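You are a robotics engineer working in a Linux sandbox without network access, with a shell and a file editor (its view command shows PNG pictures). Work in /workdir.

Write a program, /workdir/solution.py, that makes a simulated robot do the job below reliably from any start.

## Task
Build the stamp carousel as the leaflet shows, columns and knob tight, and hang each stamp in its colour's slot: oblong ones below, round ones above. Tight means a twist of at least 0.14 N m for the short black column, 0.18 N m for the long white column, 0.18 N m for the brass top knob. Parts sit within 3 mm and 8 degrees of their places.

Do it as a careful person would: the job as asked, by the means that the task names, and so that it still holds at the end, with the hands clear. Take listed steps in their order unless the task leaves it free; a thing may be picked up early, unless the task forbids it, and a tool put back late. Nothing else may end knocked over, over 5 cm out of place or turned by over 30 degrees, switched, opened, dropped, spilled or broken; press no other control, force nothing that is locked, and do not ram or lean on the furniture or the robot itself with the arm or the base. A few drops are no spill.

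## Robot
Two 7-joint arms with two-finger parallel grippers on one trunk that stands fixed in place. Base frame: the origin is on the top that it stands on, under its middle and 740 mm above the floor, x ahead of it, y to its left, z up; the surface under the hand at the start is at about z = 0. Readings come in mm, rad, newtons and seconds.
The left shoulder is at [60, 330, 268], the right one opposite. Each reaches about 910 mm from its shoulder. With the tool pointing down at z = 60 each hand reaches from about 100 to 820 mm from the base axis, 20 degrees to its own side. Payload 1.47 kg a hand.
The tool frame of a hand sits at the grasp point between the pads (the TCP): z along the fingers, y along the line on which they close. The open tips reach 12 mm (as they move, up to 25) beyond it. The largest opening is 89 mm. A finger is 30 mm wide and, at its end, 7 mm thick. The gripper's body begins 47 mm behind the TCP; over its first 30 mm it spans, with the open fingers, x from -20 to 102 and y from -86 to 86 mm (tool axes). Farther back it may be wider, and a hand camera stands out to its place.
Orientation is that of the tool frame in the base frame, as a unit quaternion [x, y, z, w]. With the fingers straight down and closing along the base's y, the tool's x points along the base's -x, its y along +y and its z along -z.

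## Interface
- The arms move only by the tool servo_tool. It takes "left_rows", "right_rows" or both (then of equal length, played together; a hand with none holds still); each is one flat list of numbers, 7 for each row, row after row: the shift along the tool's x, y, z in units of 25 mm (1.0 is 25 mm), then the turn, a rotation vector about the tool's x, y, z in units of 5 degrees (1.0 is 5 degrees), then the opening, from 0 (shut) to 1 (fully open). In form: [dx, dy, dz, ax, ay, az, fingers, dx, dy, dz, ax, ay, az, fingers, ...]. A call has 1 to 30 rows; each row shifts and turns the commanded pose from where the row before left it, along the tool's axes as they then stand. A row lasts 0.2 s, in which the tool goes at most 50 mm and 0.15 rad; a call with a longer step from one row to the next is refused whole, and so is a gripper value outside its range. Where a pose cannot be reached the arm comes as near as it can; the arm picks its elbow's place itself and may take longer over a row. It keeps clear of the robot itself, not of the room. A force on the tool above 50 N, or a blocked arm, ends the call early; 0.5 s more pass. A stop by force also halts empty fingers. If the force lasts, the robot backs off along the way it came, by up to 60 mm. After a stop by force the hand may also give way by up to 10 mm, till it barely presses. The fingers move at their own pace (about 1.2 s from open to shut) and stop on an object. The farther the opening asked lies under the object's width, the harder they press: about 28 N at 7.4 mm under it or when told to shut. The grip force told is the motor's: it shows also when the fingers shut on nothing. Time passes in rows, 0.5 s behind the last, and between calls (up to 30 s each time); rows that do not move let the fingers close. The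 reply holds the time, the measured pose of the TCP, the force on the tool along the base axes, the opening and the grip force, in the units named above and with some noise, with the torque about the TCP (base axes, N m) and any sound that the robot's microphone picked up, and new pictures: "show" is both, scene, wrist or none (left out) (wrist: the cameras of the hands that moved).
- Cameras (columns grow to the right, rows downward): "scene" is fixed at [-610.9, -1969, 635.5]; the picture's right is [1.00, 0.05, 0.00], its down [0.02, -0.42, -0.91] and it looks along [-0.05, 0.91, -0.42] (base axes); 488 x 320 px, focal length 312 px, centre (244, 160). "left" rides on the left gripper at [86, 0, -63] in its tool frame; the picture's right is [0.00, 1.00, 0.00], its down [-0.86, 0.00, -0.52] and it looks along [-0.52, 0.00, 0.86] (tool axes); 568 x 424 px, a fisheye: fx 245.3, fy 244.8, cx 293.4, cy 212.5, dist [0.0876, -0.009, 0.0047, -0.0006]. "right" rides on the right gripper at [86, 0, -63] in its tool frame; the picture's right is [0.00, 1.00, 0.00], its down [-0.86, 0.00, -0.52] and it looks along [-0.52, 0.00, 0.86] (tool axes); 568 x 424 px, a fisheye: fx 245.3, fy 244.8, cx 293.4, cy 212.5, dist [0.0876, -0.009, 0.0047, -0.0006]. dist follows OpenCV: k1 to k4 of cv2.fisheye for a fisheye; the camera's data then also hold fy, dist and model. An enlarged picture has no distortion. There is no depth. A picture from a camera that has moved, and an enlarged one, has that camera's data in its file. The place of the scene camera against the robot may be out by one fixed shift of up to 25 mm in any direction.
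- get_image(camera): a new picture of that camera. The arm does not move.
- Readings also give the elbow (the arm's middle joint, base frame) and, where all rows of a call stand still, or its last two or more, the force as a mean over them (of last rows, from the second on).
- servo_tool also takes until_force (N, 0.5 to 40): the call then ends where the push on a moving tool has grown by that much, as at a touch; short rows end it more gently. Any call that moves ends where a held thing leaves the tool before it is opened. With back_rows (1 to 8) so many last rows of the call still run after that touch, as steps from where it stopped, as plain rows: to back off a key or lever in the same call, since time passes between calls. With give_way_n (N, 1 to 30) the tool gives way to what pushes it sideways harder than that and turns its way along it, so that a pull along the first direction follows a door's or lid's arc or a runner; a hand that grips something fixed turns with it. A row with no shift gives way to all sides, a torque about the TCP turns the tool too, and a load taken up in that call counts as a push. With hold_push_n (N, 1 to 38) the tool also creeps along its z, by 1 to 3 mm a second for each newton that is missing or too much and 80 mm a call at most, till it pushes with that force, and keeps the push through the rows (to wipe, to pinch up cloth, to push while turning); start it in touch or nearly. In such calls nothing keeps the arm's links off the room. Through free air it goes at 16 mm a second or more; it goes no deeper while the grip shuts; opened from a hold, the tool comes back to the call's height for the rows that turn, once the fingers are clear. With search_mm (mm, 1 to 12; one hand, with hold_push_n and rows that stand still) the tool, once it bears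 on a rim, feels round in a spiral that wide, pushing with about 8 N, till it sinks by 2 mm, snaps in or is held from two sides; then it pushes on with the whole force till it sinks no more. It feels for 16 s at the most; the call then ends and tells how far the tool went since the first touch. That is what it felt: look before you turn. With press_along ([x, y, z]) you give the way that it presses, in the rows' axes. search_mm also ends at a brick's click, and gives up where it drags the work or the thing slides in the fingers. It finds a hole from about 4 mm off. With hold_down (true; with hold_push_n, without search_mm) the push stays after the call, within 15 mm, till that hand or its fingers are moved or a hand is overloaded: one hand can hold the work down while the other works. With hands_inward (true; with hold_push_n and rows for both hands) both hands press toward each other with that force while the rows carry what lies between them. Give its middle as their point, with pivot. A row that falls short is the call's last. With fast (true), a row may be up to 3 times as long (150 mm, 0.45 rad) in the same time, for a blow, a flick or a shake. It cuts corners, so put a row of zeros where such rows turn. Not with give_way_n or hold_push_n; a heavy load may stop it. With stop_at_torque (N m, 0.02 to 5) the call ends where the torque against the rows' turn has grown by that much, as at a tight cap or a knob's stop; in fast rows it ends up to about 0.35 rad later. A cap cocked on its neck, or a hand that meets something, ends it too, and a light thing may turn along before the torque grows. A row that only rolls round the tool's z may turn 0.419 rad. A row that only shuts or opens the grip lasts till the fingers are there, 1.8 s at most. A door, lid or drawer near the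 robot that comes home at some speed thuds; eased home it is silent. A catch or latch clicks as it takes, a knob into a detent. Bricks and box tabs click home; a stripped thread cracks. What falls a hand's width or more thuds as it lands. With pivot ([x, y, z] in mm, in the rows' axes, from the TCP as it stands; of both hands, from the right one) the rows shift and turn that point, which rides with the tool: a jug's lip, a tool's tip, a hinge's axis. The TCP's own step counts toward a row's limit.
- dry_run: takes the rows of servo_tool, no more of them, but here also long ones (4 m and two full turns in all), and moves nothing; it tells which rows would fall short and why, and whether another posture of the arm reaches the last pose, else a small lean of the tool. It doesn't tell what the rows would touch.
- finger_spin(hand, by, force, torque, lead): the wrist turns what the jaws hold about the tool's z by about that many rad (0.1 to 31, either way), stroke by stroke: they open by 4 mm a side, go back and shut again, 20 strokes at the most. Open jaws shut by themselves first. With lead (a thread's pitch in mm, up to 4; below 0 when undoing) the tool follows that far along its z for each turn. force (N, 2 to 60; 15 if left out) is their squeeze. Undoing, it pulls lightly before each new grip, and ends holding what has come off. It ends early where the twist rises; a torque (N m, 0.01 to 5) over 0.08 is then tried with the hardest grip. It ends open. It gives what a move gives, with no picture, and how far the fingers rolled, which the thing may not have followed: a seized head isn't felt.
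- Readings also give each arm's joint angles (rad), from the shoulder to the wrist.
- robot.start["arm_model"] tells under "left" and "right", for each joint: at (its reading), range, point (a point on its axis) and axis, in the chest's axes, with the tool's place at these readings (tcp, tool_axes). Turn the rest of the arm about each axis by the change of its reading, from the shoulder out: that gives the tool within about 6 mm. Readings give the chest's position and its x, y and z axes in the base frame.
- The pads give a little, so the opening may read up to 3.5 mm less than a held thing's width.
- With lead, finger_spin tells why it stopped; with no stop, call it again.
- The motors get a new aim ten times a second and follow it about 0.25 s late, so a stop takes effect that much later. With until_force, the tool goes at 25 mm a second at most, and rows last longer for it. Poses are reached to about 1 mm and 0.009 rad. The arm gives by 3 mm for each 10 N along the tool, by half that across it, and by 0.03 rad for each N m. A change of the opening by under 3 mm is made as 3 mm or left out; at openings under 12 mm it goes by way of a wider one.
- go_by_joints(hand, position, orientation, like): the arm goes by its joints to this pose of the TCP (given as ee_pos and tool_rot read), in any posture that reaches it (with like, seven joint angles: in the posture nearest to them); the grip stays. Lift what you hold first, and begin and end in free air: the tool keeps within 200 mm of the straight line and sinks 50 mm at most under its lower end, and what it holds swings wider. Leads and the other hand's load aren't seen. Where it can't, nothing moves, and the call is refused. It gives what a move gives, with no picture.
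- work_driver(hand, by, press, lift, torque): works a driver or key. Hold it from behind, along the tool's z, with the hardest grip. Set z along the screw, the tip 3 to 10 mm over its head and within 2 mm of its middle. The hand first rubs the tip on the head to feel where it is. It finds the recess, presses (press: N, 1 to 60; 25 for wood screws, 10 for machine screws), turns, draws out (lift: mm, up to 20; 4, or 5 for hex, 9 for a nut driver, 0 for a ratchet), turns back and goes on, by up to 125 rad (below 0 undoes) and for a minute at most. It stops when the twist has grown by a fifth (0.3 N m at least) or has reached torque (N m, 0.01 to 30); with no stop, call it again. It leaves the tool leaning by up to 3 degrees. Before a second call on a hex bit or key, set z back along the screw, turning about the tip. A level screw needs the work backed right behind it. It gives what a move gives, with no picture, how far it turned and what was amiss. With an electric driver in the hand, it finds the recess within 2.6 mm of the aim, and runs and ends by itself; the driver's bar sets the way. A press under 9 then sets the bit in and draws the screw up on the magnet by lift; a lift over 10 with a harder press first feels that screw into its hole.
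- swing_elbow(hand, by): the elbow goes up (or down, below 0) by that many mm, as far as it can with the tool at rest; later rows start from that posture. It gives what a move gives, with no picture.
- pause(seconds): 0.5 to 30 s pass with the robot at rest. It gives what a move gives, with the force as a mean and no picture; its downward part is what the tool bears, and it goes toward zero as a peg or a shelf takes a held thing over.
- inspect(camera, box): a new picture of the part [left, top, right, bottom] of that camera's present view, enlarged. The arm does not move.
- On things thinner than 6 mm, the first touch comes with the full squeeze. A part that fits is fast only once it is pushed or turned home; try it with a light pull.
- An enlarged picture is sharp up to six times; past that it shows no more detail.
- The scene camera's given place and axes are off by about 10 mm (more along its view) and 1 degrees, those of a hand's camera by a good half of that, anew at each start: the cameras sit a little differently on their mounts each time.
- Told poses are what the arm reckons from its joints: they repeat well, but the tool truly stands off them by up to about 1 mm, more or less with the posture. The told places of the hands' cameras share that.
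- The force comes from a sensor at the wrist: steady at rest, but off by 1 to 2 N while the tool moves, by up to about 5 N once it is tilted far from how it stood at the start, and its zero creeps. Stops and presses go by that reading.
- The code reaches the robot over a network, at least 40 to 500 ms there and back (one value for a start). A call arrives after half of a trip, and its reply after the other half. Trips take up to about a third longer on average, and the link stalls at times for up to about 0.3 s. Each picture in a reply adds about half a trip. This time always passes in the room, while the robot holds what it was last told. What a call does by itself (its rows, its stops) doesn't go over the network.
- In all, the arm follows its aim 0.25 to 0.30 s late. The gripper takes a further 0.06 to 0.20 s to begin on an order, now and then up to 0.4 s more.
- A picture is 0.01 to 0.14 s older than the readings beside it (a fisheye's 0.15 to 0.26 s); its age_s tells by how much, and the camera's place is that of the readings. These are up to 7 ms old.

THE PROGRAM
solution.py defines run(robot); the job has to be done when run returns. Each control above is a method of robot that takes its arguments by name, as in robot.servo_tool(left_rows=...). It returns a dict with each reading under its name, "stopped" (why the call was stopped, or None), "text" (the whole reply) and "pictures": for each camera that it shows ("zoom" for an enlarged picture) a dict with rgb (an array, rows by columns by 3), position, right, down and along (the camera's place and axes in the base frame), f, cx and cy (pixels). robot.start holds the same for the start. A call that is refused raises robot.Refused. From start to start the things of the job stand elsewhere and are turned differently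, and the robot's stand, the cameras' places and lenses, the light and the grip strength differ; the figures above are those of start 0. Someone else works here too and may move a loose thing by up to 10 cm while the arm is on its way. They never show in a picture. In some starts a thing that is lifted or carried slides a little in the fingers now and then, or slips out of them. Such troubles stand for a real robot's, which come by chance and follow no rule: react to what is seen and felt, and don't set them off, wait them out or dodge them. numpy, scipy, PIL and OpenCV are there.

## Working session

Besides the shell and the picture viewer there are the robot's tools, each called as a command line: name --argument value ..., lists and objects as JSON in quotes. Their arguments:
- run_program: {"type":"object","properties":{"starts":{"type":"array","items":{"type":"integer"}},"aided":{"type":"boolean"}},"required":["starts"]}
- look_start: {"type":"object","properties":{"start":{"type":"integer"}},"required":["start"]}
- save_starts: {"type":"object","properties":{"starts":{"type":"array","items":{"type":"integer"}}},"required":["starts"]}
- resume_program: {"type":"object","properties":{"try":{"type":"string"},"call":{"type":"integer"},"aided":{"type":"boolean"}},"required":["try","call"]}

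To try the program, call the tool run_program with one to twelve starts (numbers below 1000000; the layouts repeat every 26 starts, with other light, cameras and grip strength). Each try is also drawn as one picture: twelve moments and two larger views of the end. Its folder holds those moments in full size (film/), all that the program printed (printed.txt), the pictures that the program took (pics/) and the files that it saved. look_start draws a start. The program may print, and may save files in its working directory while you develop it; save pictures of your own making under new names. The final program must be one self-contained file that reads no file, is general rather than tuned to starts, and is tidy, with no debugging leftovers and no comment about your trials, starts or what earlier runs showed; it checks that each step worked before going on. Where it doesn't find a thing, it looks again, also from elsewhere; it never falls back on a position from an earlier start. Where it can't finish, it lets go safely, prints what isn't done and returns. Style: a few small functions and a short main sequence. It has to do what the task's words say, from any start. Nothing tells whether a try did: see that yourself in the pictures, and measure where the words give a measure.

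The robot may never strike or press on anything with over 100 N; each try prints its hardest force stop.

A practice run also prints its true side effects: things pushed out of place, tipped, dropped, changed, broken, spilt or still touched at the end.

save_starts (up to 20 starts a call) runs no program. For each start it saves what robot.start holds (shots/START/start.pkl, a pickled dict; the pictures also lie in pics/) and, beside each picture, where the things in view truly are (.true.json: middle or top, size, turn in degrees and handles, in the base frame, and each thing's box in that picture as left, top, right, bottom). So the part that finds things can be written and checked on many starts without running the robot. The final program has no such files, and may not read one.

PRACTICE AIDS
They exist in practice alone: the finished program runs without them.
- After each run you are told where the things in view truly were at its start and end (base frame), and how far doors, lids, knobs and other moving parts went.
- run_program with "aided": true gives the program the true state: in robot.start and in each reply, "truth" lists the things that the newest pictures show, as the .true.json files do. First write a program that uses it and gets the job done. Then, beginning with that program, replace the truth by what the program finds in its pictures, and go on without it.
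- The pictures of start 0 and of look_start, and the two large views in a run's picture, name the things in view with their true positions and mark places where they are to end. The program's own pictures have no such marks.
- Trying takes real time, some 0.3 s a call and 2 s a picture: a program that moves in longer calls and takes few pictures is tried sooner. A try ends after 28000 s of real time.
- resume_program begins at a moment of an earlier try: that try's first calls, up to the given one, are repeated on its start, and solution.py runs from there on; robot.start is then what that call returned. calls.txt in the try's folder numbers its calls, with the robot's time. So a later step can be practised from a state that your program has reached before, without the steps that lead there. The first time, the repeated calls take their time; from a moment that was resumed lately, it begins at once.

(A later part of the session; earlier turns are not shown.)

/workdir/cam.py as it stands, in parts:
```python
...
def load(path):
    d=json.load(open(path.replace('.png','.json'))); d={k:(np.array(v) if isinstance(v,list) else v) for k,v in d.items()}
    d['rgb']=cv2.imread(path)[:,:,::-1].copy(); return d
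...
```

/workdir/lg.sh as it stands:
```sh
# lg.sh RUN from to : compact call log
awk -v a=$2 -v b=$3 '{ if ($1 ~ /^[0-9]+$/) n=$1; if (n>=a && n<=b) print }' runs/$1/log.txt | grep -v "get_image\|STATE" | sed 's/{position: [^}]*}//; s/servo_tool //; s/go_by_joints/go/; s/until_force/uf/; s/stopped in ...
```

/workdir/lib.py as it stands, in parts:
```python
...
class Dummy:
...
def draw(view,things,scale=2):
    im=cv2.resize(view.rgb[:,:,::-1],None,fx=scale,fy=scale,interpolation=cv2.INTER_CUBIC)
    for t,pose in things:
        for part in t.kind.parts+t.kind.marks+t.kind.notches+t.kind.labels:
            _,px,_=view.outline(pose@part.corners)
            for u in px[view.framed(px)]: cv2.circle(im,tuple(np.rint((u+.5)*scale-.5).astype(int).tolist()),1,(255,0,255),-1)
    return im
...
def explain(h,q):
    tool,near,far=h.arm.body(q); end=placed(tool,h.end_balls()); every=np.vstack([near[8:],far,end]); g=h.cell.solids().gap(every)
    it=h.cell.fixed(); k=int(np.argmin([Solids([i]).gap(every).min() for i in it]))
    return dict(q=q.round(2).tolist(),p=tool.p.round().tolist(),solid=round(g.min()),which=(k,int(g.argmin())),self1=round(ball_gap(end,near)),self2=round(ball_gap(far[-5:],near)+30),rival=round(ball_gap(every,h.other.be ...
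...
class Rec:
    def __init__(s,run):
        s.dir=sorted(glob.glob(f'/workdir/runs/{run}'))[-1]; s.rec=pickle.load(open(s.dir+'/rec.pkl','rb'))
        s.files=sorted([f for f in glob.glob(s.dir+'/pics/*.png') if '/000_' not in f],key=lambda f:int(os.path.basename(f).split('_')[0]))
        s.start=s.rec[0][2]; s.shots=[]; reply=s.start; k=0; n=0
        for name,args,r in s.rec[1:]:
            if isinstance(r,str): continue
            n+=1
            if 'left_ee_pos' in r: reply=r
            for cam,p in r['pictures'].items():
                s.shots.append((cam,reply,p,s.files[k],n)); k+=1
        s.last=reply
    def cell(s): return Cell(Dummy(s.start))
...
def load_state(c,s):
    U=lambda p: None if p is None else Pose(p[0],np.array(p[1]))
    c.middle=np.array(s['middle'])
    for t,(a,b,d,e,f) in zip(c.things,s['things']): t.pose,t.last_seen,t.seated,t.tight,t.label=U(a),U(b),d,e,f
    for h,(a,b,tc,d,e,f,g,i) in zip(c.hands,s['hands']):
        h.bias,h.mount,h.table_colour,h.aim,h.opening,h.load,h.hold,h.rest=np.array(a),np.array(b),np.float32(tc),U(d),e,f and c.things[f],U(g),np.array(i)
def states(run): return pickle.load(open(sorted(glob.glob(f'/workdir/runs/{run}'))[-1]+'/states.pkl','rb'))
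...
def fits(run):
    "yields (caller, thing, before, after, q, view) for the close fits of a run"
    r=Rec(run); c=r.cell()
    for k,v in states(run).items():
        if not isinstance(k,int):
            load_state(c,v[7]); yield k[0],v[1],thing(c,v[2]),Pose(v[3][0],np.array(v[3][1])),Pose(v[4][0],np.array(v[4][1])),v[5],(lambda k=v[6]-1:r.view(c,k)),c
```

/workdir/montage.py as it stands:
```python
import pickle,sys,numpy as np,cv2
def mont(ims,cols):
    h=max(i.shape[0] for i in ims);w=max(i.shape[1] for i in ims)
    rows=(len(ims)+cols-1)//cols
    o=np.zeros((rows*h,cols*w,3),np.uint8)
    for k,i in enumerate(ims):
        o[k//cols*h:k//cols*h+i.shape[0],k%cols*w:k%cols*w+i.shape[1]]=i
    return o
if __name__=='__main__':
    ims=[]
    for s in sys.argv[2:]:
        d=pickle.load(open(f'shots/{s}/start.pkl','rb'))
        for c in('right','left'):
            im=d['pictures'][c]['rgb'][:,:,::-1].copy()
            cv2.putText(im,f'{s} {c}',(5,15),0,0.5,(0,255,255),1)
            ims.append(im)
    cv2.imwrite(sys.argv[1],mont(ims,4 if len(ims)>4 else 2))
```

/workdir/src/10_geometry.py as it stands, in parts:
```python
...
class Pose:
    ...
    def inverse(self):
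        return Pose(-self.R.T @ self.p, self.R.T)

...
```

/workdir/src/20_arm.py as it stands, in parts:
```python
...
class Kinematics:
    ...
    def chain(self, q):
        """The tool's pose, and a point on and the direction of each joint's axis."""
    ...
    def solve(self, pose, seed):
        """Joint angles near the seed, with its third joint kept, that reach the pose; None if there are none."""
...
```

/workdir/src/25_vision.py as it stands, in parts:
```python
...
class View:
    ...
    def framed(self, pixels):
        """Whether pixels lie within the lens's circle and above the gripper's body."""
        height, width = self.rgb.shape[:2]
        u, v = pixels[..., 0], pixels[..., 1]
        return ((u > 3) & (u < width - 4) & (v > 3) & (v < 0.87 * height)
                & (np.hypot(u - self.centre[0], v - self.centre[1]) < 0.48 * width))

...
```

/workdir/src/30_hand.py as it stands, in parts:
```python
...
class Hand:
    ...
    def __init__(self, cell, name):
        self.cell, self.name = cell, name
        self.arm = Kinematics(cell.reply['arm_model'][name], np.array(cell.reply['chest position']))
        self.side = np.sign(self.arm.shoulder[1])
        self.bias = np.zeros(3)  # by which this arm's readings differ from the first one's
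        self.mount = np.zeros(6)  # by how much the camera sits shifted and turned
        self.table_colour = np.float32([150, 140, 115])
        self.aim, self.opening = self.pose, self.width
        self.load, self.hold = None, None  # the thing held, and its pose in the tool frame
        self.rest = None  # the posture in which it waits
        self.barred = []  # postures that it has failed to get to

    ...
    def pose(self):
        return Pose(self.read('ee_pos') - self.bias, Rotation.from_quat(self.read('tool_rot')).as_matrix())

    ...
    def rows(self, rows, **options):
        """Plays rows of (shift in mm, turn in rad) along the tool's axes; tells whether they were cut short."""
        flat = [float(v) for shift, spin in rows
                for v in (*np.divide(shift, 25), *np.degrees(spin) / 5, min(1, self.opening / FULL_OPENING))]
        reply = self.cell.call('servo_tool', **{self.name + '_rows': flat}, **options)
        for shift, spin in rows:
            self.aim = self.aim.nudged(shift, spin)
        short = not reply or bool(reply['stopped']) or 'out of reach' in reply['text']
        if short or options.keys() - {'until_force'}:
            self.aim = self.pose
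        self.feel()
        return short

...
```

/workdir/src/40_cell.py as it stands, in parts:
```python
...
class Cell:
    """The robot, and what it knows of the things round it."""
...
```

```bash
cd /workdir; T=1 W=230 sh lg.sh 032_start34 55 186
```

```text
55 102.9 go R  p[307.5,14.8,169.6] F[0.3,0.2,0.2] T[-0.03,0.05,-0.01] w88.8 dq0.02 j[0.96,-0.08,-0.02,2.3,0.0,0.92,-0.78]
58 108.0 go R  p[306.9,14.2,59.3] F[0.3,0.4,0.1] T[-0.07,0.05,0.01] w88.8 dq0.01 j[0.96,0.15,-0.01,2.41,0.0,0.59,0.78]
61 113.0 go R  p[307.0,14.6,170.3] F[0.3,0.0,0.2] T[-0.01,0.05,0.0] w88.8 dq0.02 j[0.97,-0.08,-0.02,2.31,-0.0,0.91,2.37]
# search short black column [370.1 193.1  12.6] ax[-0.9 -0.5  0. ] yaw 0 lab 0.0 0.45* 0.45* 0.37 0.37 0.31 0.31 0.29 0.29 0.27 0.24 0.23 0.23 0.23 0.23 0.21 0.21 0.10
# search large disc [252.1 367.2   0. ] ax[0. 0. 1.] yaw 107 lab 0.0 0.72*
# search long white column [119.2 219.9  12.6] ax[ 0.9 -0.5  0. ] yaw 0 lab 0.0 0.58* 0.58 0.36 0.31 0.28 0.26 0.18 0.16 0.15 0.15 0.13 0.10 0.09
# search red oblong stamp [ 362.3 -236.1    0. ] ax[0. 0. 1.] yaw -6 lab 2.9 0.68* 0.32
# search orange oblong stamp [436.4 138.3   0. ] ax[0. 0. 1.] yaw 118 lab 4.1 0.68*
# search yellow oblong stamp [ 433.9 -518.2    0. ] ax[0. 0. 1.] yaw 108 lab 1.5 0.54* 0.54* 0.31
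# search green oblong stamp [ 250.2 -513.4    0. ] ax[0. 0. 1.] yaw 43 lab 0.8 0.65* 0.27
# search teal oblong stamp [195.4 -88.9   0. ] ax[0. 0. 1.] yaw -173 lab 7.2 0.71*
# search blue oblong stamp [ 180.1 -467.2    0. ] ax[0. 0. 1.] yaw 167 lab 0.7 0.62* 0.30
# search purple oblong stamp [ 406.1 -104.9    0. ] ax[0. 0. 1.] yaw 49 lab 6.0 0.75*
# search black oblong stamp [ 464.4 -307.7    0. ] ax[0. 0. 1.] yaw -85 lab 2.7 0.65* 0.31 0.11
# search small disc [547.4 428.8   0. ] ax[0. 0. 1.] yaw 42 lab 0.0 0.63* 0.18 0.17 0.15 0.09
# search brass knob [121.5  91.    0. ] ax[0. 0. 1.] yaw -5 lab 0.0 0.83*
# search red round stamp [ 195.8 -292.3    0. ] ax[0. 0. 1.] yaw -2 lab 0.0 0.85* 0.54
# search white round stamp [ 299.  -231.2    0. ] ax[0. 0. 1.] yaw 11 lab 0.0 0.49* 0.49* 0.20 0.19 0.15 0.14 0.11 0.10 0.10 0.06
# search green round stamp [ 277.8 -312.8    0. ] ax[0. 0. 1.] yaw -2 lab 0.0 0.83* 0.43
# search yellow round stamp [ 450.3 -182.8    0. ] ax[0. 0. 1.] yaw 2 lab 0.0 0.77* 0.42
# search blue round stamp [  73.3 -186.5    0. ] ax[0. 0. 1.] yaw 4 lab 0.0 0.80* 0.46
# search black round stamp [458.3  36.2   0. ] ax[0. 0. 1.] yaw 1 lab 0.0 0.76* 0.40 0.13
# == take short black column left at [370.1 193.1  12.6] open 43 hold axis [-1.0, 0.0, 0.0] d -90
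64 132.7 go R  p[284.3,-452.2,356.1] F[0.2,0.3,0.3] T[-0.04,0.04,-0.01] w88.8 dq0.02 j[-0.48,-0.75,-0.01,2.3,-0.0,1.59,0.01]
65 134.6 L {n:1,o:43} p[270.7,475.0,356.3] F[-0.2,0.1,0.1] T[-0.03,-0.04,-0.01] w42.7
66 136.9 go L  p[357.9,186.3,109.3] F[0.1,0.0,0.1] T[-0.02,0.0,-0.01] w42.7 dq0.02 j[0.43,-0.27,0.02,2.7,0.0,0.71,0.98]
# fit check_target short black column q0.19 d[-0.2  1.4  0. ] w[ 0.   0.  -2.5] at[370.5 193.4  12.6]
# search short black column [371.  192.2  12.6] ax[-0.9 -0.3  0. ] yaw 0 lab 0.0 0.73* 0.39
# !! Trying again:the short black column is not where it was.
# == back_off 
69 140.4 L {n:2,d:[0.0,0.0,-40.0],o:43} p[357.5,186.6,150.6] F[0.0,-0.1,0.2] T[0.01,-0.03,-0.02] w42.7
# == take short black column left at [371.  192.2  12.6] open 43 hold axis [-1.0, -0.0, 0.0] d 90
70 141.5 L {n:1,o:43} p[357.6,186.6,150.2] F[-0.1,0.1,0.0] T[-0.03,-0.04,-0.02] w42.7
71 142.9 go L  p[357.9,187.5,109.8] F[0.1,-0.1,0.1] T[-0.01,0.0,-0.02] w42.7 dq0.01 j[0.45,-0.27,-0.01,2.7,-0.0,0.72,0.8]
# fit check_target short black column q0.71 d[-0.  -0.1  0. ] w[0. 0. 0.] at[371.  192.2  12.6]
74 146.2 L {n:1,d:[-0.0,0.0,0.0],o:43} p[357.8,187.5,110.0] F[0.0,0.0,0.2] T[-0.02,-0.02,-0.02] w42.7
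75 150.6 L {uf:3,n:3,d:[-0.0,0.0,83.5],o:43} p[357.6,187.6,26.1] F[0.1,0.0,0.1] T[-0.02,-0.01,-0.01] w42.7
# fit check_target short black column q0.66 d[0.5 0.5 0. ] w[ 0.   0.  -0.1] at[371.4 192.7  12.6]
78 154.4 L {n:1,o:0} p[357.7,187.5,26.3] F[0.2,0.2,0.1] T[-0.04,-0.02,-0.01] w25.7
79 156.2 L {n:4,d:[0.0,0.0,-85.0],o:0} p[357.1,188.0,111.9] F[0.0,0.0,-0.5] T[-0.02,-0.03,-0.02] w25.7
# == hand_over short black column left
80 159.3 go L  p[249.3,-200.3,170.1] F[0.1,0.1,-0.2] T[0.03,0.0,-0.03] w25.7 dq0.07 j[1.2,0.14,0.06,2.24,1.57,0.21,1.34]
# fit check_hold short black column q0.69 d[-2.1 -0.7  3.1] w[ 0.  -3.   0.4] at[ 249.4 -204.1  148.2]
83 163.4 R {n:1,o:46} p[284.6,-452.1,356.1] F[0.2,0.1,0.3] T[-0.02,0.04,0.0] w46.1
84 165.4 go R  p[248.6,-295.8,248.1] F[0.0,0.2,0.5] T[-0.06,0.01,0.0] w46.1 dq0.01 j[-0.66,-0.83,-0.01,2.76,0.6,1.73,-0.72]
85 169.3 R {uf:4,n:3,d:[0.0,-0.0,75.0],o:46} p[249.6,-243.0,194.4] F[0.1,0.1,0.4] T[-0.05,0.02,0.01] w46.1
86 171.4 R {n:1,o:0} p[249.5,-243.1,194.2] F[0.1,-0.2,0.5] T[0.0,0.02,-0.02] w25.9
87 173.3 L {n:1,o:48} p[249.7,-199.9,169.9] F[0.2,0.1,0.5] T[0.02,0.01,-0.03] w48.0
88 174.7 L {n:2,d:[0.0,0.0,-60.0],o:48} p[249.7,-156.2,212.4] F[0.0,-0.1,0.2] T[0.03,-0.01,-0.02] w48.0
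89 177.8 go L  p[441.7,109.2,320.2] F[0.2,0.1,0.1] T[-0.02,0.0,-0.03] w48.0 dq0.00 j[0.29,-0.41,0.02,2.35,0.66,0.92,0.79]
90 180.6 go L  p[271.4,474.6,356.0] F[0.2,0.0,0.0] T[-0.01,0.01,-0.01] w48.0 dq0.02 j[-0.58,-0.75,-0.01,2.3,-0.01,1.59,0.01]
# == seat short black column right
91 183.5 go R  p[317.3,12.2,136.3] F[0.1,-0.1,0.4] T[0.02,0.03,0.01] w25.9 dq0.04 j[0.88,-0.01,0.04,2.34,-0.0,0.81,0.0]
# fit check_hold short black column q0.65 d[-0.1 -0.2  1. ] w[0.1 0.  2.3] at[316.5  11.1  72.6]
# fit check_carousel base q0.60 d[-0.2  0.2  0. ] w[0.  0.  0.3] at[316.9  11.5   0. ]
94 186.9 R {n:1,d:[0.1,-0.0,0.0],o:0} p[317.3,11.7,136.5] F[0.0,0.1,0.0] T[-0.01,0.0,0.01] w25.9
95 190.0 R {uf:3,n:2,d:[-0.0,0.0,36.0],o:0} p[317.8,12.8,100.7] F[0.2,0.2,0.2] T[-0.03,0.04,0.0] w25.9
96 192.5 R {uf:3,n:10,d:[-0.0,0.0,15.0],o:0} p[317.8,12.0,92.1] F[0.0,-0.4,0.4] T[-0.04,0.07,0.0] w25.9 TOUCH8
97 194.9 R {n:7,d:[-0.0,-0.0,0.2],o:0,w:[-0.0,-0.0,34.0]} p[318.0,12.0,92.0] F[-1.0,-3.2,1.6] T[0.05,0.05,0.03] w25.9
98 196.6 R {uf:3,n:4,d:[0.0,-0.0,-3.0],o:0} p[318.0,12.0,92.0] F[0.0,-1.6,-1.2] T[0.04,0.0,-0.02] w25.9
99 198.0 R {uf:3,n:10,d:[-0.1,0.0,15.0],o:0} p[318.0,12.0,92.0] F[-1.3,-3.1,0.3] T[-0.06,0.1,-0.02] w25.9 TOUCH3
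100 215.5 R {hold_push_n:10,search_mm:5,,n:3,o:0} p[318.5,10.3,91.3] F[-13.6,4.0,9.0] T[0.06,0.24,-0.02] w25.9 the right tool went since the first touch:[0.5, -1.7, -0.5]
101 217.7 R {n:6,d:[0.0,0.0,0.2],o:0,w:[0.0,0.0,34.0]} p[318.6,10.1,91.2] F[-12.6,3.4,8.8] T[0.02,0.38,-0.02] w25.9
102 219.6 R {uf:3,n:4,d:[0.0,0.0,-3.0],o:0} p[318.7,10.1,91.2] F[-0.2,-0.5,0.4] T[-0.04,0.02,-0.02] w25.9 TOUCH4
103 283.3 finger_spin R {by:31,force:15,torque:0.35,lead:1.25} p[318.2,10.4,87.5] F[0.4,-0.1,0.3] T[-0.01,0.06,0.0] w38.9 j[0.68,0.09,0.24,2.39,-0.03,0.66,2.62] fingers rolled:17.104 strokes:6
104 329.0 finger_spin R {by:31,force:15,torque:0.35,lead:1.25} p[317.6,9.7,86.9] F[0.5,-0.1,0.3] T[-0.01,0.07,0.01] w38.9 j[0.51,0.1,0.41,2.39,-0.05,0.67,0.36] fingers rolled:6.72 strokes:5 stopped:the twist at the wrist rose to t
105 330.8 R {n:1,o:0} p[317.6,9.7,86.9] F[0.5,-0.2,0.3] T[0.01,0.07,0.01] w25.9
106 332.3 R {n:3,o:0,w:[0.0,0.0,2.0]} p[317.4,9.7,86.9] F[0.2,-0.5,0.6] T[-0.05,0.04,0.36] w25.9
107 333.8 R {n:1,o:39} p[317.4,9.7,86.9] F[0.4,0.2,0.1] T[-0.03,0.06,0.0] w38.9
# == check_seat short black column
110 337.4 R {n:3,d:[0.0,0.0,-78.0],o:39} p[318.7,9.5,165.0] F[0.4,0.1,0.2] T[-0.02,0.08,0.0] w38.9
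# fit check_carousel base q0.84 d[ 0.3 -1.7  0. ] w[0.  0.  3.4] at[317.1   9.8   0. ]
# fit find_on_carousel short black column q0.67 d[ 0.1  0.2 -0.8] w[-0.1  0.1  0. ] at[317.1   9.9  23.2]
# == take large disc left at [252.1 367.2   0. ] open 43 hold axis [0.26, 0.0, -0.97] d 159
111 342.2 go R  p[285.2,-451.7,356.6] F[0.4,-0.1,0.1] T[0.0,0.07,0.0] w38.9 dq0.01 j[-0.48,-0.75,-0.0,2.3,-0.0,1.59,0.01]
112 343.6 L {n:1,o:43} p[271.3,474.5,355.9] F[0.0,-0.1,0.3] T[0.01,-0.02,-0.02] w42.7
113 347.3 go L  p[253.9,389.2,106.0] F[0.1,-0.2,0.2] T[0.04,-0.01,-0.02] w42.7 dq0.05 j[-0.47,-0.7,-0.05,3.0,0.22,1.0,-2.28]
# fit check_target large disc q0.76 d[ 0.6 -0.1  0. ] w[ 0.   0.  -0.1] at[252.7 367.    0. ]
116 350.6 L {n:1,d:[0.1,-0.7,0.0],o:43} p[254.9,388.8,106.1] F[0.1,-0.1,0.3] T[0.03,-0.01,-0.02] w42.7
117 354.5 L {uf:3,n:3,d:[-0.0,-0.0,75.6],o:43} p[253.5,369.6,33.0] F[-0.3,-0.3,0.1] T[0.04,-0.05,-0.01] w42.7
# fit check_target large disc q0.69 d[ 0.4 -0.3  0. ] w[0. 0. 0.] at[253.1 366.8   0. ]
120 358.0 L {n:1,o:0} p[253.6,369.6,33.3] F[0.2,-0.2,0.4] T[0.04,0.04,-0.02] w31.7
121 359.8 L {n:4,d:[21.9,-0.0,-82.1],o:0} p[253.0,369.2,117.6] F[0.1,0.0,-2.4] T[0.0,-0.02,-0.03] w31.7
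# == seat large disc left
122 366.2 go L  p[316.9,6.4,169.6] F[0.0,-0.1,-2.0] T[-0.02,-0.01,-0.03] w31.7 dq0.13 j[0.87,0.02,0.13,2.18,-0.22,1.13,2.42]
# fit check_hold large disc q0.72 d[-1.6 -0.8 -1.2] w[0.  0.2 0.1] at[316.5   7.9 136.8]
125 369.4 L {n:1,d:[1.7,0.8,1.2],o:0} p[317.8,8.9,168.3] F[0.0,-0.2,-2.1] T[0.01,-0.02,-0.03] w31.7
126 374.2 L {uf:2.5,n:19,d:[-13.9,-0.1,53.2],o:0} p[318.4,9.4,119.2] F[0.0,-0.1,-2.2] T[0.01,-0.02,-0.02] w31.7 TOUCH19
127 375.7 L {n:1,o:46} p[318.5,9.3,119.3] F[0.0,-0.1,0.5] T[0.0,-0.03,-0.01] w46.1
# == check_seat large disc
130 379.1 L {n:2,d:[0.0,0.0,-39.5],o:46} p[315.8,-0.2,157.1] F[0.1,-0.1,0.3] T[0.0,0.0,-0.02] w46.1
# fit find_on_carousel large disc q0.60 d[-0.  1.  0.] w[ 0.   0.  -0.3] at[318.1   9.9  86. ]
# == take long white column left at [119.2 219.9  12.6] open 37 hold axis [-0.97, -0.0, -0.26] d 11
131 384.0 L {n:1,o:37} p[316.0,-0.2,156.9] F[0.0,0.0,0.2] T[-0.01,-0.02,-0.02] w37.2
132 390.8 go L  p[143.1,183.5,104.9] F[0.0,0.0,0.2] T[0.0,-0.01,-0.02] w37.2 dq0.01 j[1.1,-0.64,-0.01,2.94,-0.04,1.16,-2.54]
# fit check_target long white column q0.86 d[-0.6  0.1  0. ] w[ 0.  0. -0.] at[118.6 220.   12.6]
135 393.9 L {n:1,d:[0.5,-0.2,0.1],o:37} p[143.2,183.4,104.9] F[0.0,0.1,0.4] T[-0.03,-0.02,-0.02] w37.2
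136 397.8 L {uf:3,n:3,d:[0.0,0.0,74.5],o:37} p[133.8,206.1,34.1] F[0.1,0.0,0.4] T[-0.02,-0.01,0.0] w37.2
# fit check_target long white column q0.82 d[-0.6 -0.1  0. ] w[ 0.   0.  -0.2] at[118.1 220.   12.6]
139 401.4 L {n:1,o:0} p[133.9,206.0,34.2] F[-0.1,0.1,0.5] T[-0.03,-0.06,-0.01] w25.7
140 403.1 L {n:4,d:[21.4,16.9,-80.5],o:0} p[133.0,206.7,119.2] F[0.0,-0.1,-0.3] T[-0.01,0.0,-0.01] w25.7
# == set_down long white column left
141 407.2 go L  p[346.4,284.4,119.2] F[0.2,-0.1,-0.2] T[0.02,0.0,-0.01] w25.7 dq0.01 j[0.06,-0.63,-0.01,3.0,0.43,0.58,-0.48]
# fit check_hold long white column q0.38 d[ 4.2 -0.1 -7.6] w[-0.1 -4.1  2.3] at[367.4 274.6 103.4]
144 410.6 L {n:1,d:[-4.9,-0.6,6.4],o:0,w:[0.0,4.0,-2.0]} p[343.4,283.8,112.2] F[0.1,-0.1,-0.2] T[0.02,0.0,-0.01] w25.7
145 415.4 L {uf:3,n:3,d:[-23.8,-16.0,71.5],o:0} p[342.8,283.9,37.4] F[-0.1,0.1,-0.3] T[-0.01,-0.04,-0.01] w25.7 TOUCH3
# !! Trying again:something is in the way of the long white column.
# == back_off 
146 417.2 L {n:2,d:[-0.0,0.0,-40.0],o:0} p[331.2,293.7,74.6] F[0.2,0.1,-0.2] T[0.01,0.02,-0.03] w25.7
# == set_down long white column left
147 419.5 go L  p[343.0,282.8,111.9] F[0.2,0.0,-0.4] T[0.01,0.0,-0.02] w25.7 dq0.01 j[0.08,-0.66,-0.01,3.07,0.53,0.5,-0.57]
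# fit check_hold long white column q0.42 d[ 1.6  0.1 -4.4] w[  0.  -18.6  -3.1] at[363.2 273.4  90.2]
150 424.4 L {n:4,d:[-4.0,0.8,-0.8],o:0,w:[-0.0,19.0,3.0]} p[337.9,281.5,106.6] F[0.4,0.1,-0.2] T[0.0,0.03,-0.02] w25.7 the left forearm leant on something, up to 92 N hardest press of base, trunk or arm so far:75 N stops so far:1 
151 426.5 L {uf:3,n:4,d:[-30.3,-15.7,63.9],o:0,w:[-0.0,19.0,3.0]} p[336.9,283.5,104.7] F[0.2,0.0,-0.2] T[0.02,0.01,-0.02] w25.7 the left forearm leant on something, up to 38 N hardest press of base, trunk or arm so far:75 N stops 
# !! Trying again:something is in the way of the long white column.
# == back_off 
152 427.8 L {n:2,d:[0.0,-0.0,-40.0],o:0} p[326.9,293.3,141.8] F[0.2,-0.1,-0.2] T[0.02,0.0,-0.01] w25.7 hardest press of base, trunk or arm so far:75 N stops so far:2
# == set_down long white column left
153 432.1 go L  p[329.6,268.4,110.7] F[0.2,-0.1,-0.2] T[0.04,-0.01,-0.03] w25.7 dq0.02 j[-0.19,-0.47,-0.02,2.95,0.92,0.89,-1.92] hardest press of base, trunk or arm so far:75 N stops so far:2
# fit check_hold long white column q0.30 d[-8.1  0.  -9.9] w[-0.  -8.4  1.3] at[333.4 253.6  95. ]
156 435.5 L {n:2,d:[8.3,-0.5,6.7],o:0,w:[0.0,8.0,-1.0]} p[335.2,258.7,110.4] F[0.2,-0.1,-0.1] T[0.05,0.01,-0.03] w25.7 hardest press of base, trunk or arm so far:75 N stops so far:2
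157 439.0 L {uf:3,n:3,d:[-54.2,-15.2,52.6],o:0} p[334.6,259.0,58.5] F[0.2,-0.1,0.0] T[0.07,0.0,-0.02] w25.7 hardest press of base, trunk or arm so far:75 N stops so far:2 TOUCH3
# !! Trying again:something is in the way of the long white column.
# == back_off 
158 440.3 L {n:2,d:[-0.0,0.0,-40.0],o:0} p[325.5,287.2,84.8] F[0.1,-0.1,-0.4] T[0.03,-0.01,-0.02] w25.7 hardest press of base, trunk or arm so far:75 N stops so far:2
# == set_down long white column left
159 443.2 go L  p[357.4,258.6,111.4] F[0.1,0.0,-0.3] T[0.03,-0.01,-0.02] w25.7 dq0.02 j[-0.22,-0.29,-0.02,2.85,1.09,0.96,-2.13] hardest press of base, trunk or arm so far:75 N stops so far:2
# fit check_hold long white column q0.42 d[-4.3 -0.2  9.3] w[-0.2  0.7 11.7] at[356.9 235.8  89.7]
162 447.0 L {n:3,d:[4.1,-5.2,-9.0],o:0,w:[0.0,-1.0,-12.0]} p[362.2,264.8,118.8] F[0.2,-0.1,-0.2] T[0.04,-0.01,-0.02] w25.7 hardest press of base, trunk or arm so far:75 N stops so far:2
163 451.0 L {uf:3,n:3,d:[-49.3,-25.6,53.3],o:0} p[362.1,264.3,49.7] F[0.5,0.1,0.1] T[0.05,0.03,-0.07] w25.7 hardest press of base, trunk or arm so far:75 N stops so far:2 TOUCH3
# !! Trying again:something is in the way of the long white column.
# == back_off 
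164 453.1 L {n:2,d:[-0.0,0.0,-40.0],o:0} p[356.1,291.9,77.2] F[0.4,0.2,0.0] T[0.03,0.01,-0.06] w25.7 hardest press of base, trunk or arm so far:75 N stops so far:2
# == set_down long white column left
165 455.2 go L  p[331.0,259.3,118.6] F[0.3,0.0,-0.2] T[0.03,-0.01,-0.05] w25.7 dq0.04 j[-0.25,-0.27,-0.04,2.78,0.86,1.12,-1.99] hardest press of base, trunk or arm so far:75 N stops so far:2
# fit check_hold long white column q0.57 d[5.9 0.1 2.5] w[-0.1 -4.   5.9] at[323.5 231.2  97.4]
168 458.7 L {n:2,d:[-6.4,-2.5,-4.2],o:0,w:[0.0,4.0,-6.0]} p[331.2,267.9,116.2] F[0.5,0.1,-0.2] T[0.04,0.0,-0.07] w25.7 hardest press of base, trunk or arm so far:75 N stops so far:2
169 462.8 L {uf:3,n:3,d:[-50.0,-30.7,49.9],o:0} p[331.3,267.0,46.2] F[0.2,0.0,-0.1] T[0.07,-0.01,-0.04] w25.7 hardest press of base, trunk or arm so far:75 N stops so far:2 TOUCH3
# !! Trying again:something is in the way of the long white column.
# == back_off 
170 464.2 L {n:2,d:[0.0,-0.0,-40.0],o:0} p[329.9,298.3,72.7] F[0.4,0.0,-0.1] T[0.06,-0.01,-0.05] w25.7 hardest press of base, trunk or arm so far:75 N stops so far:2
# == set_down long white column left
171 469.1 go L  p[363.3,217.1,113.9] F[0.2,-0.1,-0.2] T[0.0,-0.07,-0.02] w25.7 dq0.04 j[0.22,0.26,0.04,2.1,0.12,1.49,0.5] hardest press of base, trunk or arm so far:75 N stops so far:2
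# fit check_hold long white column q0.41 d[ 5.7  0.1 -4.6] w[ 0.1  2.6 -6.9] at[351.4 215.7  84.9]
174 472.6 L {n:2,d:[-5.6,2.0,5.4],o:0,w:[-0.0,-3.0,7.0]} p[355.5,213.9,112.8] F[0.0,-0.2,0.0] T[0.01,-0.1,-0.03] w25.7 hardest press of base, trunk or arm so far:75 N stops so far:2
175 476.6 L {uf:3,n:3,d:[51.7,11.2,56.0],o:0} p[355.7,214.0,35.5] F[0.0,-0.2,0.2] T[0.0,-0.11,-0.01] w25.7 hardest press of base, trunk or arm so far:75 N stops so far:2
176 478.1 L {uf:3,n:7,d:[8.1,1.7,8.7],o:0} p[356.0,213.9,35.1] F[0.1,-0.2,0.8] T[0.03,-0.06,-0.03] w25.7 hardest press of base, trunk or arm so far:75 N stops so far:2 TOUCH3
177 479.7 L {n:1,o:40} p[355.9,213.9,35.0] F[0.1,-0.2,1.0] T[0.02,-0.11,-0.02] w40.1 hardest press of base, trunk or arm so far:75 N stops so far:2
178 481.3 L {n:3,d:[0.0,-0.0,-85.0],o:40} p[413.3,211.9,96.3] F[-0.3,-0.3,0.7] T[0.03,-0.12,-0.05] w40.1 hardest press of base, trunk or arm so far:75 N stops so far:2
# == take long white column left at [342.1 211.2   0. ] open 44 hold axis [-0.0, 0.0, -1.0] d -11
179 482.7 L {n:1,o:44} p[414.3,211.2,96.3] F[0.0,-0.1,0.6] T[0.0,-0.09,-0.02] w43.9 hardest press of base, trunk or arm so far:75 N stops so far:2
180 484.9 go L  p[341.9,210.8,143.6] F[0.3,0.1,0.5] T[-0.01,0.02,-0.01] w43.9 dq0.02 j[0.38,-0.45,0.02,2.73,0.01,0.86,-0.01] hardest press of base, trunk or arm so far:75 N stops so far:2
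# fit check_target long white column q0.08 d[ 1.2 -1.3  0. ] w[-0.   0.  -1.1] at[343.2 210.    0. ]
# search long white column LOST 0.30 0.30 0.28 0.28 0.25 0.22 0.00 0.00 0.00 0.00
# !! Trying again:the long white column is not where it was.
# == back_off 
183 488.5 L {n:2,d:[-0.0,0.0,-40.0],o:44} p[342.6,210.8,183.2] F[0.2,-0.1,0.5] T[0.02,0.0,-0.01] w43.9 hardest press of base, trunk or arm so far:75 N stops so far:2
# == locate long white column
184 492.3 go L  p[342.4,210.3,169.8] F[0.4,0.1,0.3] T[-0.03,0.03,-0.01] w43.9 dq0.03 j[0.43,-0.5,-0.03,2.68,-0.01,0.96,-2.35] hardest press of base, trunk or arm so far:75 N stops so far:2
```

View /workdir/runs/032_start34/film.png

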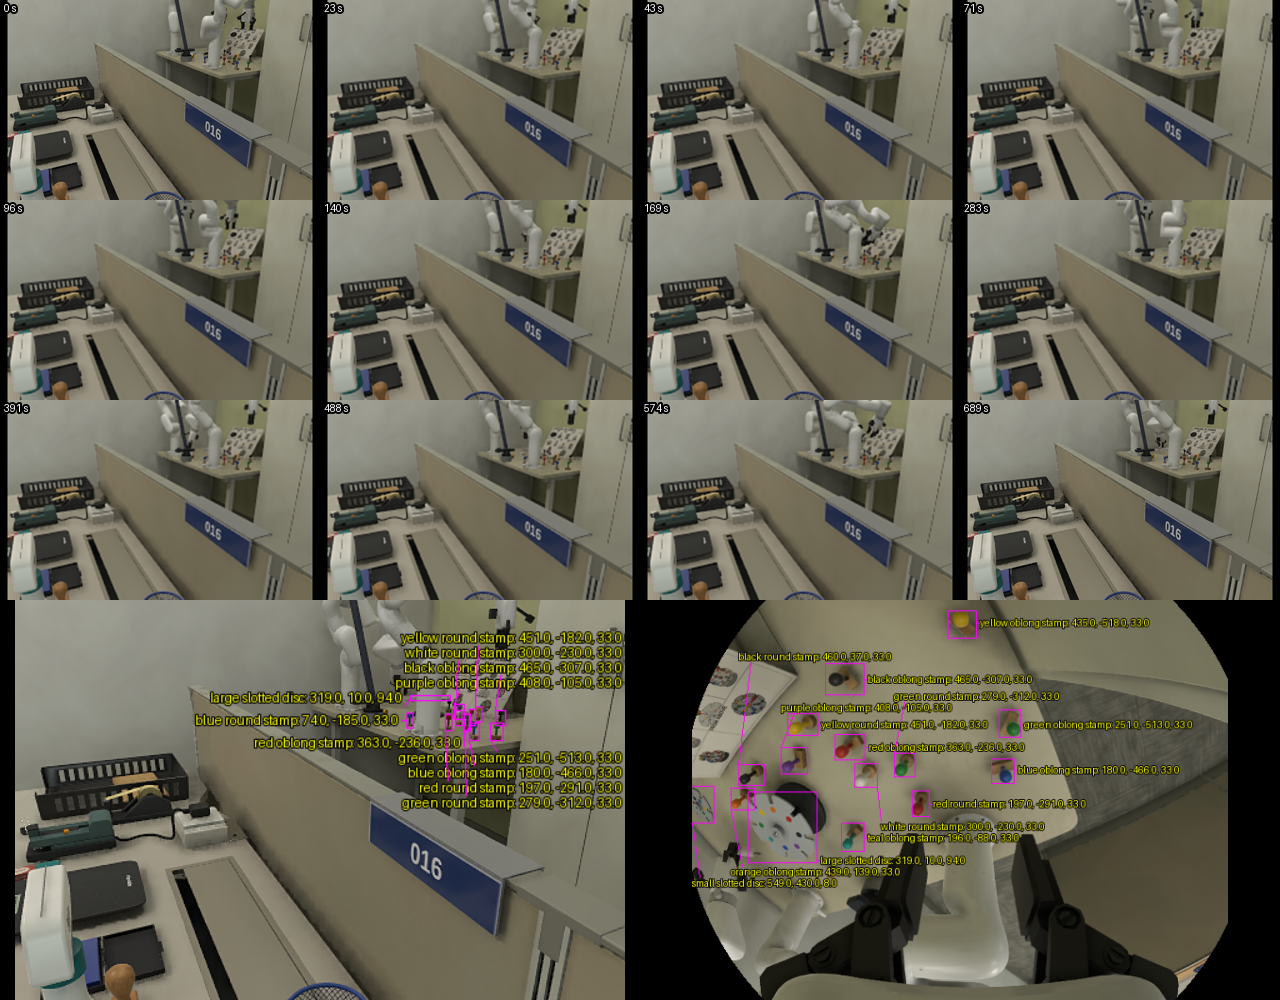

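```bash
cd /workdir; cat t21.py; python3 t21.py 032_start34 81:hold 82:hold 143 149 155 161 167 173; ls -la v/a.png
```

```text
# t21.py RUN call[:caller] ... : overlay of the fits made right after these calls;  env H (half size), C (columns)
from lib import *
import sys
ims=[]; H=int(os.environ.get('H',70)); C=int(os.environ.get('C',4)); S=max(1,round(1500/C/2/H))
want=[a.split(':') for a in sys.argv[2:]]
for n,caller,t,a,b,q,view,c in fits(sys.argv[1]):
    if any(w[0] in(str(n),'') and all(x in caller+t.name for x in w[1:]) for w in want):
        v=view()
        im=crop(v,[(t,b)] if not os.environ.get('N') else [],b@[0,0,t.kind.height/2],H,S).copy(); cv2.putText(im,f'{n} {caller[-8:]} {q:.2f}',(5,20),0,.6,(0,255,0),2); ims.append(im)
while len(ims)%C: ims.append(ims[0]*0)
cv2.imwrite('v/a.png',np.vstack([np.hstack(ims[k:k+C]) for k in range(0,len(ims),C)]))
-rw-r--r-- 1 agent agent 1116765 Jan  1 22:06 v/a.png
```

View /workdir/v/a.png

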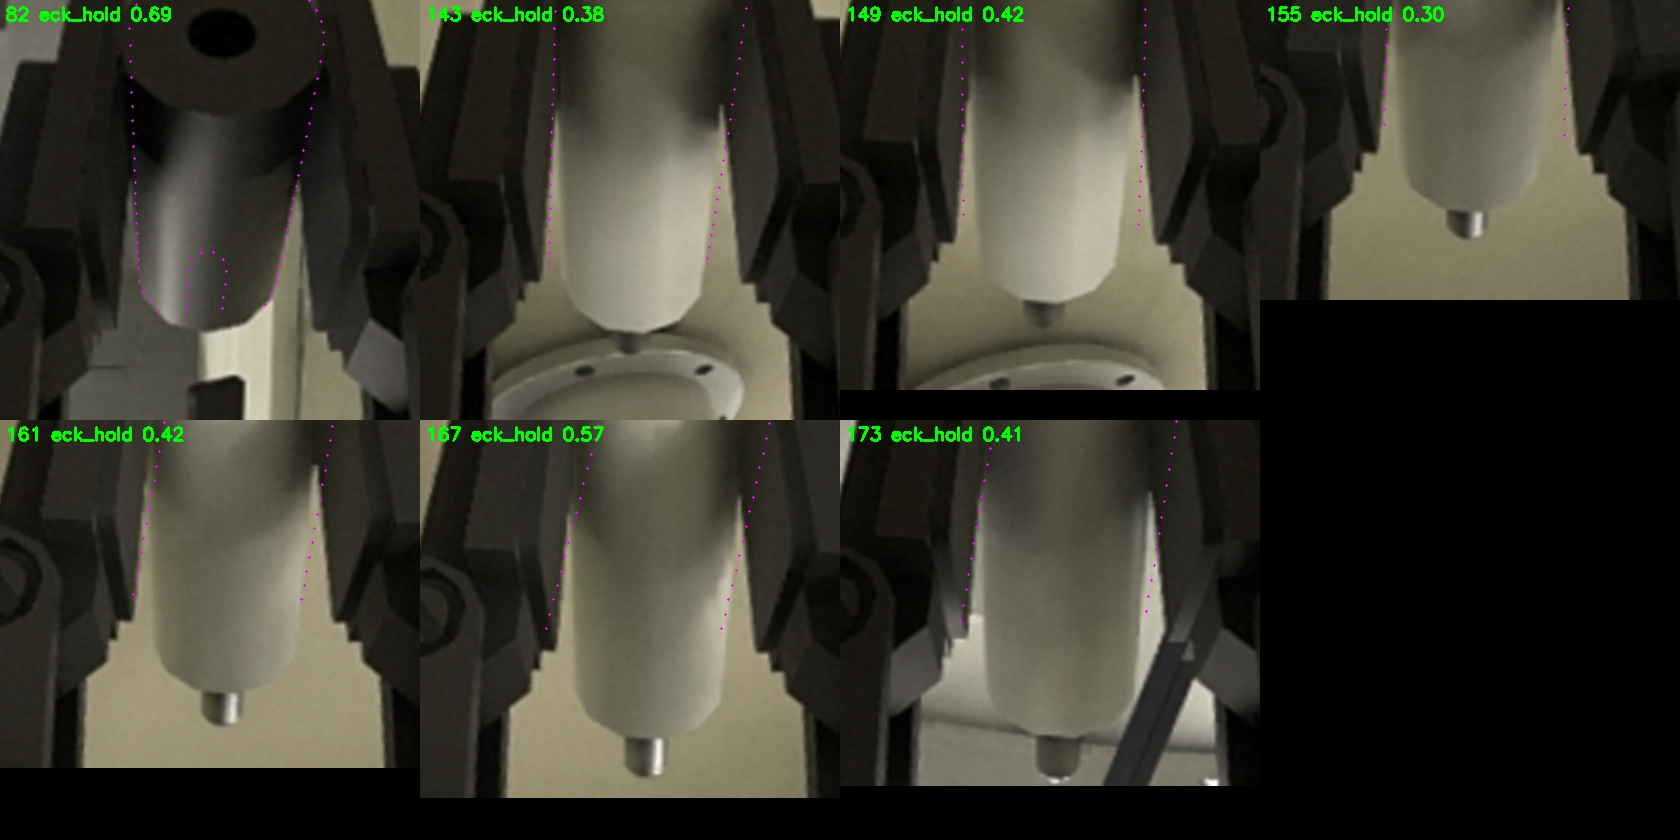

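```bash
cd /workdir; cat > t27.py <<'E'
from lib import *
import sys
ims=[]
for n,caller,t,a,b,q,view,c in fits(sys.argv[1]):
    if str(n) in sys.argv[2:] and len(ims)<6:
        v=view(); im=draw(v,[(t,a)],1)
        m=v.framed(np.moveaxis(np.mgrid[0:im.shape[1],0:im.shape[0]],0,-1)).T
        im[~m]=(im[~m]*.7+np.array([60,0,0])*.3).astype(np.uint8); ims.append(im); print(n,v.picture['f'],v.picture['cx'],v.picture['cy'],v.rgb.shape,v.hand.mount.round(3).tolist(), (v.hand.pose.inverse()@v.eye))
cv2.imwrite('v/a.png',np.hstack(ims))
E
python3 t27.py 032_start34 82 143 149
```

```text
82 245.3 293.4 212.5 (424, 568, 3) [-4.251, -2.776, 13.007, 0.008, -0.005, 0.019] [ 82.   -5.  -49.4]
143 245.3 293.4 212.5 (424, 568, 3) [-4.251, -2.776, 13.007, 0.008, -0.005, 0.019] [ 80.9  -3.7 -49.7]
149 245.3 293.4 212.5 (424, 568, 3) [-4.251, -2.776, 13.007, 0.008, -0.005, 0.019] [ 81.3  -3.6 -49.3]
```

View /workdir/v/a.png

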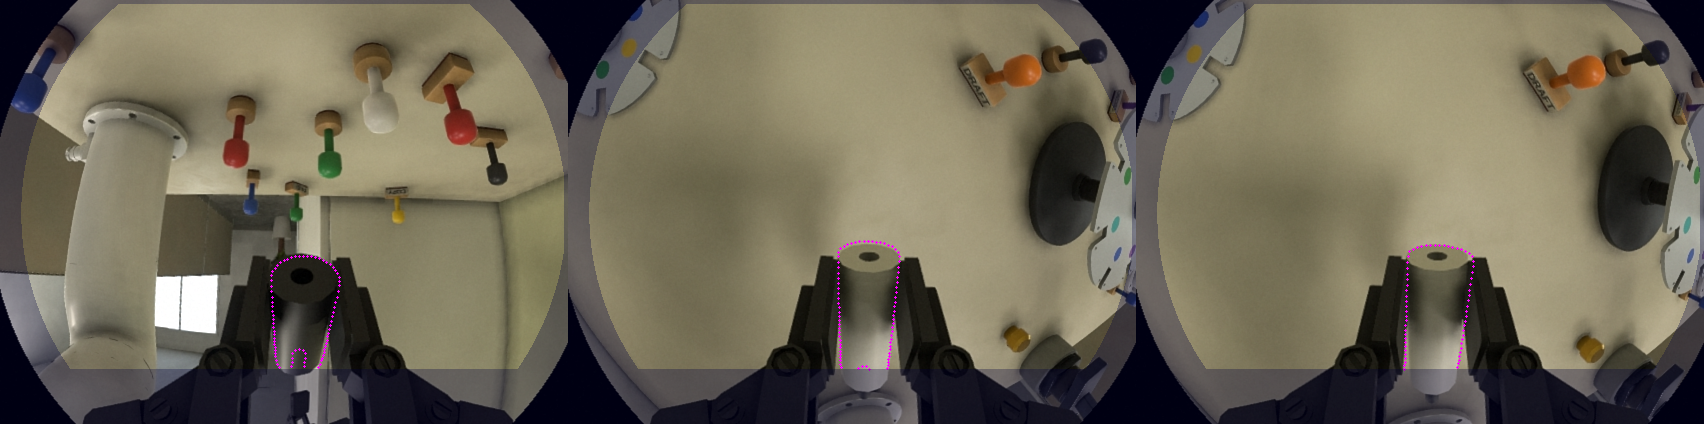

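```bash
cd /workdir; cat > t28.py <<'E'
# t28.py RUN : true disc yaws over the calls (aided runs)
from lib import *
import sys
r=Rec(sys.argv[1]); n=0; last={}
for name,args,rep in r.rec[1:]:
    if isinstance(rep,str): continue
    n+=1; t=rep.get('truth'); t=t['things'] if isinstance(t,dict) else t or []
    for q in t:
        if ('disc' in q['name'] or len(sys.argv)>2) and q['centre'][2]>40:
            v=(q['centre'],q['yaw'],q['tilt'])
            if last.get(q['name'])!=v: print(n,q['name'][:12],*v); last[q['name']]=v
E
python3 t28.py 032_start34; python3 - <<'E'
from lib import *
r=Rec('032_start34'); c=r.cell(); load_state(c,states('032_start34')[146]); n=0
print(c.hands[0].arm.limits.round(2).tolist())
for name,args,rep in r.rec[1:]:
    if isinstance(rep,str): continue
    n+=1
    if n in(113,141,145,147,150,151,152,153):
        c.reply=rep; h=c.hands[0]; print(n,explain(h,h.q),rep['left_elbow'])
    if n==150: print(rep['text'][-700:])
E
```

```text
121 large slotte [253.0, 368.0, 93.0] 107.0 0
122 large slotte [317.0, 8.0, 144.0] -84.0 0
125 large slotte [318.0, 10.0, 143.0] -84.0 0
126 large slotte [319.0, 10.0, 94.0] -84.0 0
[[-3.05, 3.05], [-2.02, 2.06], [-3.05, 3.05], [-0.05, 3.16], [-3.05, 3.05], [-1.66, 3.11], [-3.05, 3.05]]
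113 {'q': [-0.47, -0.7, -0.05, 3.0, 0.22, 1.0, -2.28], 'p': [254.0, 389.0, 106.0], 'solid': 93, 'which': (0, 58), 'self1': 91, 'self2': 98, 'rival': 309} [-74.8, 263.9, 524.8]
141 {'q': [0.06, -0.63, -0.01, 3.0, 0.43, 0.58, -0.48], 'p': [346.0, 285.0, 118.0], 'solid': 104, 'which': (0, 35), 'self1': 160, 'self2': 90, 'rival': 377} [-70.0, 338.0, 535.9]
145 {'q': [-0.0, -0.22, 0.29, 2.97, 1.48, 0.22, -1.3], 'p': [342.0, 284.0, 38.0], 'solid': 22, 'which': (0, 35), 'self1': 148, 'self2': 73, 'rival': 366} [46.8, 314.9, 565.0]
147 {'q': [0.08, -0.66, -0.01, 3.07, 0.53, 0.5, -0.57], 'p': [342.0, 283.0, 111.0], 'solid': 96, 'which': (0, 35), 'self1': 151, 'self2': 68, 'rival': 381} [-77.1, 342.0, 532.0]
150 {'q': [0.65, -0.87, -0.95, 3.06, -0.74, 0.56, 0.24], 'p': [337.0, 282.0, 106.0], 'solid': 24, 'which': (2, 5), 'self1': 126, 'self2': 44, 'rival': 487} [-75.0, 487.9, 480.8]
.2, 356.7]
right_tool_rot: [0.969, -0.247, 0.002, 0.001]
right_contact_force: [0.4, -0.1, -0.1]
right_ft_torque: [0.01, 0.06, 0.0]
right_grip_width: 38.9
right_gripper_force: 0.0
right_joint angles: [-0.483, -0.75, -0.005, 2.299, -0.003, 1.59, 0.01]
right_elbow: [-83.0, -255.1, 518.1]
left joints allow a turn about the tool's z of: [3.665, -4.014]
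the left forearm leant on something, up to 92 N
chest position: [-0.2, 0.2, 267.9]
chest axes: [[1.0, 0.0001, -0.0001], [-0.0001, 1.0, 0.0], [0.0001, 0.0, 1.0]]
hardest press of base, trunk or arm so far: 75 N
stops so far: 1
stopped in row 1 (left hand): the arm was blocked (forearm on something outside); the commanded pose is now the measured one
151 {'q': [0.61, -0.83, -0.89, 3.07, -0.66, 0.52, 0.19], 'p': [336.0, 284.0, 104.0], 'solid': 37, 'which': (2, 5), 'self1': 128, 'self2': 47, 'rival': 483} [-75.0, 473.0, 491.1]
152 {'q': [0.54, -1.06, -0.78, 3.05, -0.58, 0.78, 0.17], 'p': [326.0, 294.0, 142.0], 'solid': 29, 'which': (2, 5), 'self1': 116, 'self2': 59, 'rival': 489} [-124.0, 483.2, 445.0]
153 {'q': [-0.19, -0.47, -0.02, 2.95, 0.92, 0.89, -1.92], 'p': [329.0, 269.0, 110.0], 'solid': 86, 'which': (0, 66), 'self1': 147, 'self2': 93, 'rival': 358} [-25.1, 315.0, 553.0]
```

```bash
cd /workdir; cat > t29.py <<'E'
from lib import *
rows=[]
for d in sorted(glob.glob('runs/0[12]*')+glob.glob('runs/03*')):
    if not os.path.exists(d+'/rec.pkl'): continue
    try: rec=pickle.load(open(d+'/rec.pkl','rb'))
    except Exception: continue
    prev=rec[0][2]
    if 'arm_model' not in prev: continue
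    c=Cell(Dummy(prev)); n=0
    for name,args,rep in rec[1:]:
        if isinstance(rep,str): continue
        n+=1
        if 'left_ee_pos' not in rep: continue
        for h in c.hands:
            if (name=='servo_tool' and h.name+'_rows' in args) or (name=='finger_spin' and args['hand']==h.name):
                q0=np.array(prev[h.name+'_joint angles']); q1=np.array(rep[h.name+'_joint angles']); c.reply=rep
                qp=h.arm.solve(h.pose,q0)
                rows.append((abs(q1[2]-q0[2]),d[5:],n,name[:6],h.name[0],q0.round(2).tolist(),None if qp is None else qp.round(2).tolist(),q1.round(2).tolist(),round(np.linalg.norm(np.array(rep[h.name+'_elbow'])-h.arm.chain(q1 if qp is None else qp)[1][3]))))
        prev=rep
rows.sort(key=lambda r:-r[0]); print(len(rows),np.percentile([r[0] for r in rows],[50,90,97,99]).round(2).tolist())
for r in [r for r in rows if r[2]>3][:32]: print('%.2f'%r[0],*r[1:5],*[str(x).replace(' ','') for x in r[5:]])
E
python3 t29.py
```

```text
Traceback (most recent call last):
  File "/workdir/t29.py", line 7, in <module>
    prev=rec[0][2]
         ~~~~~~^^^
KeyError: 2
```

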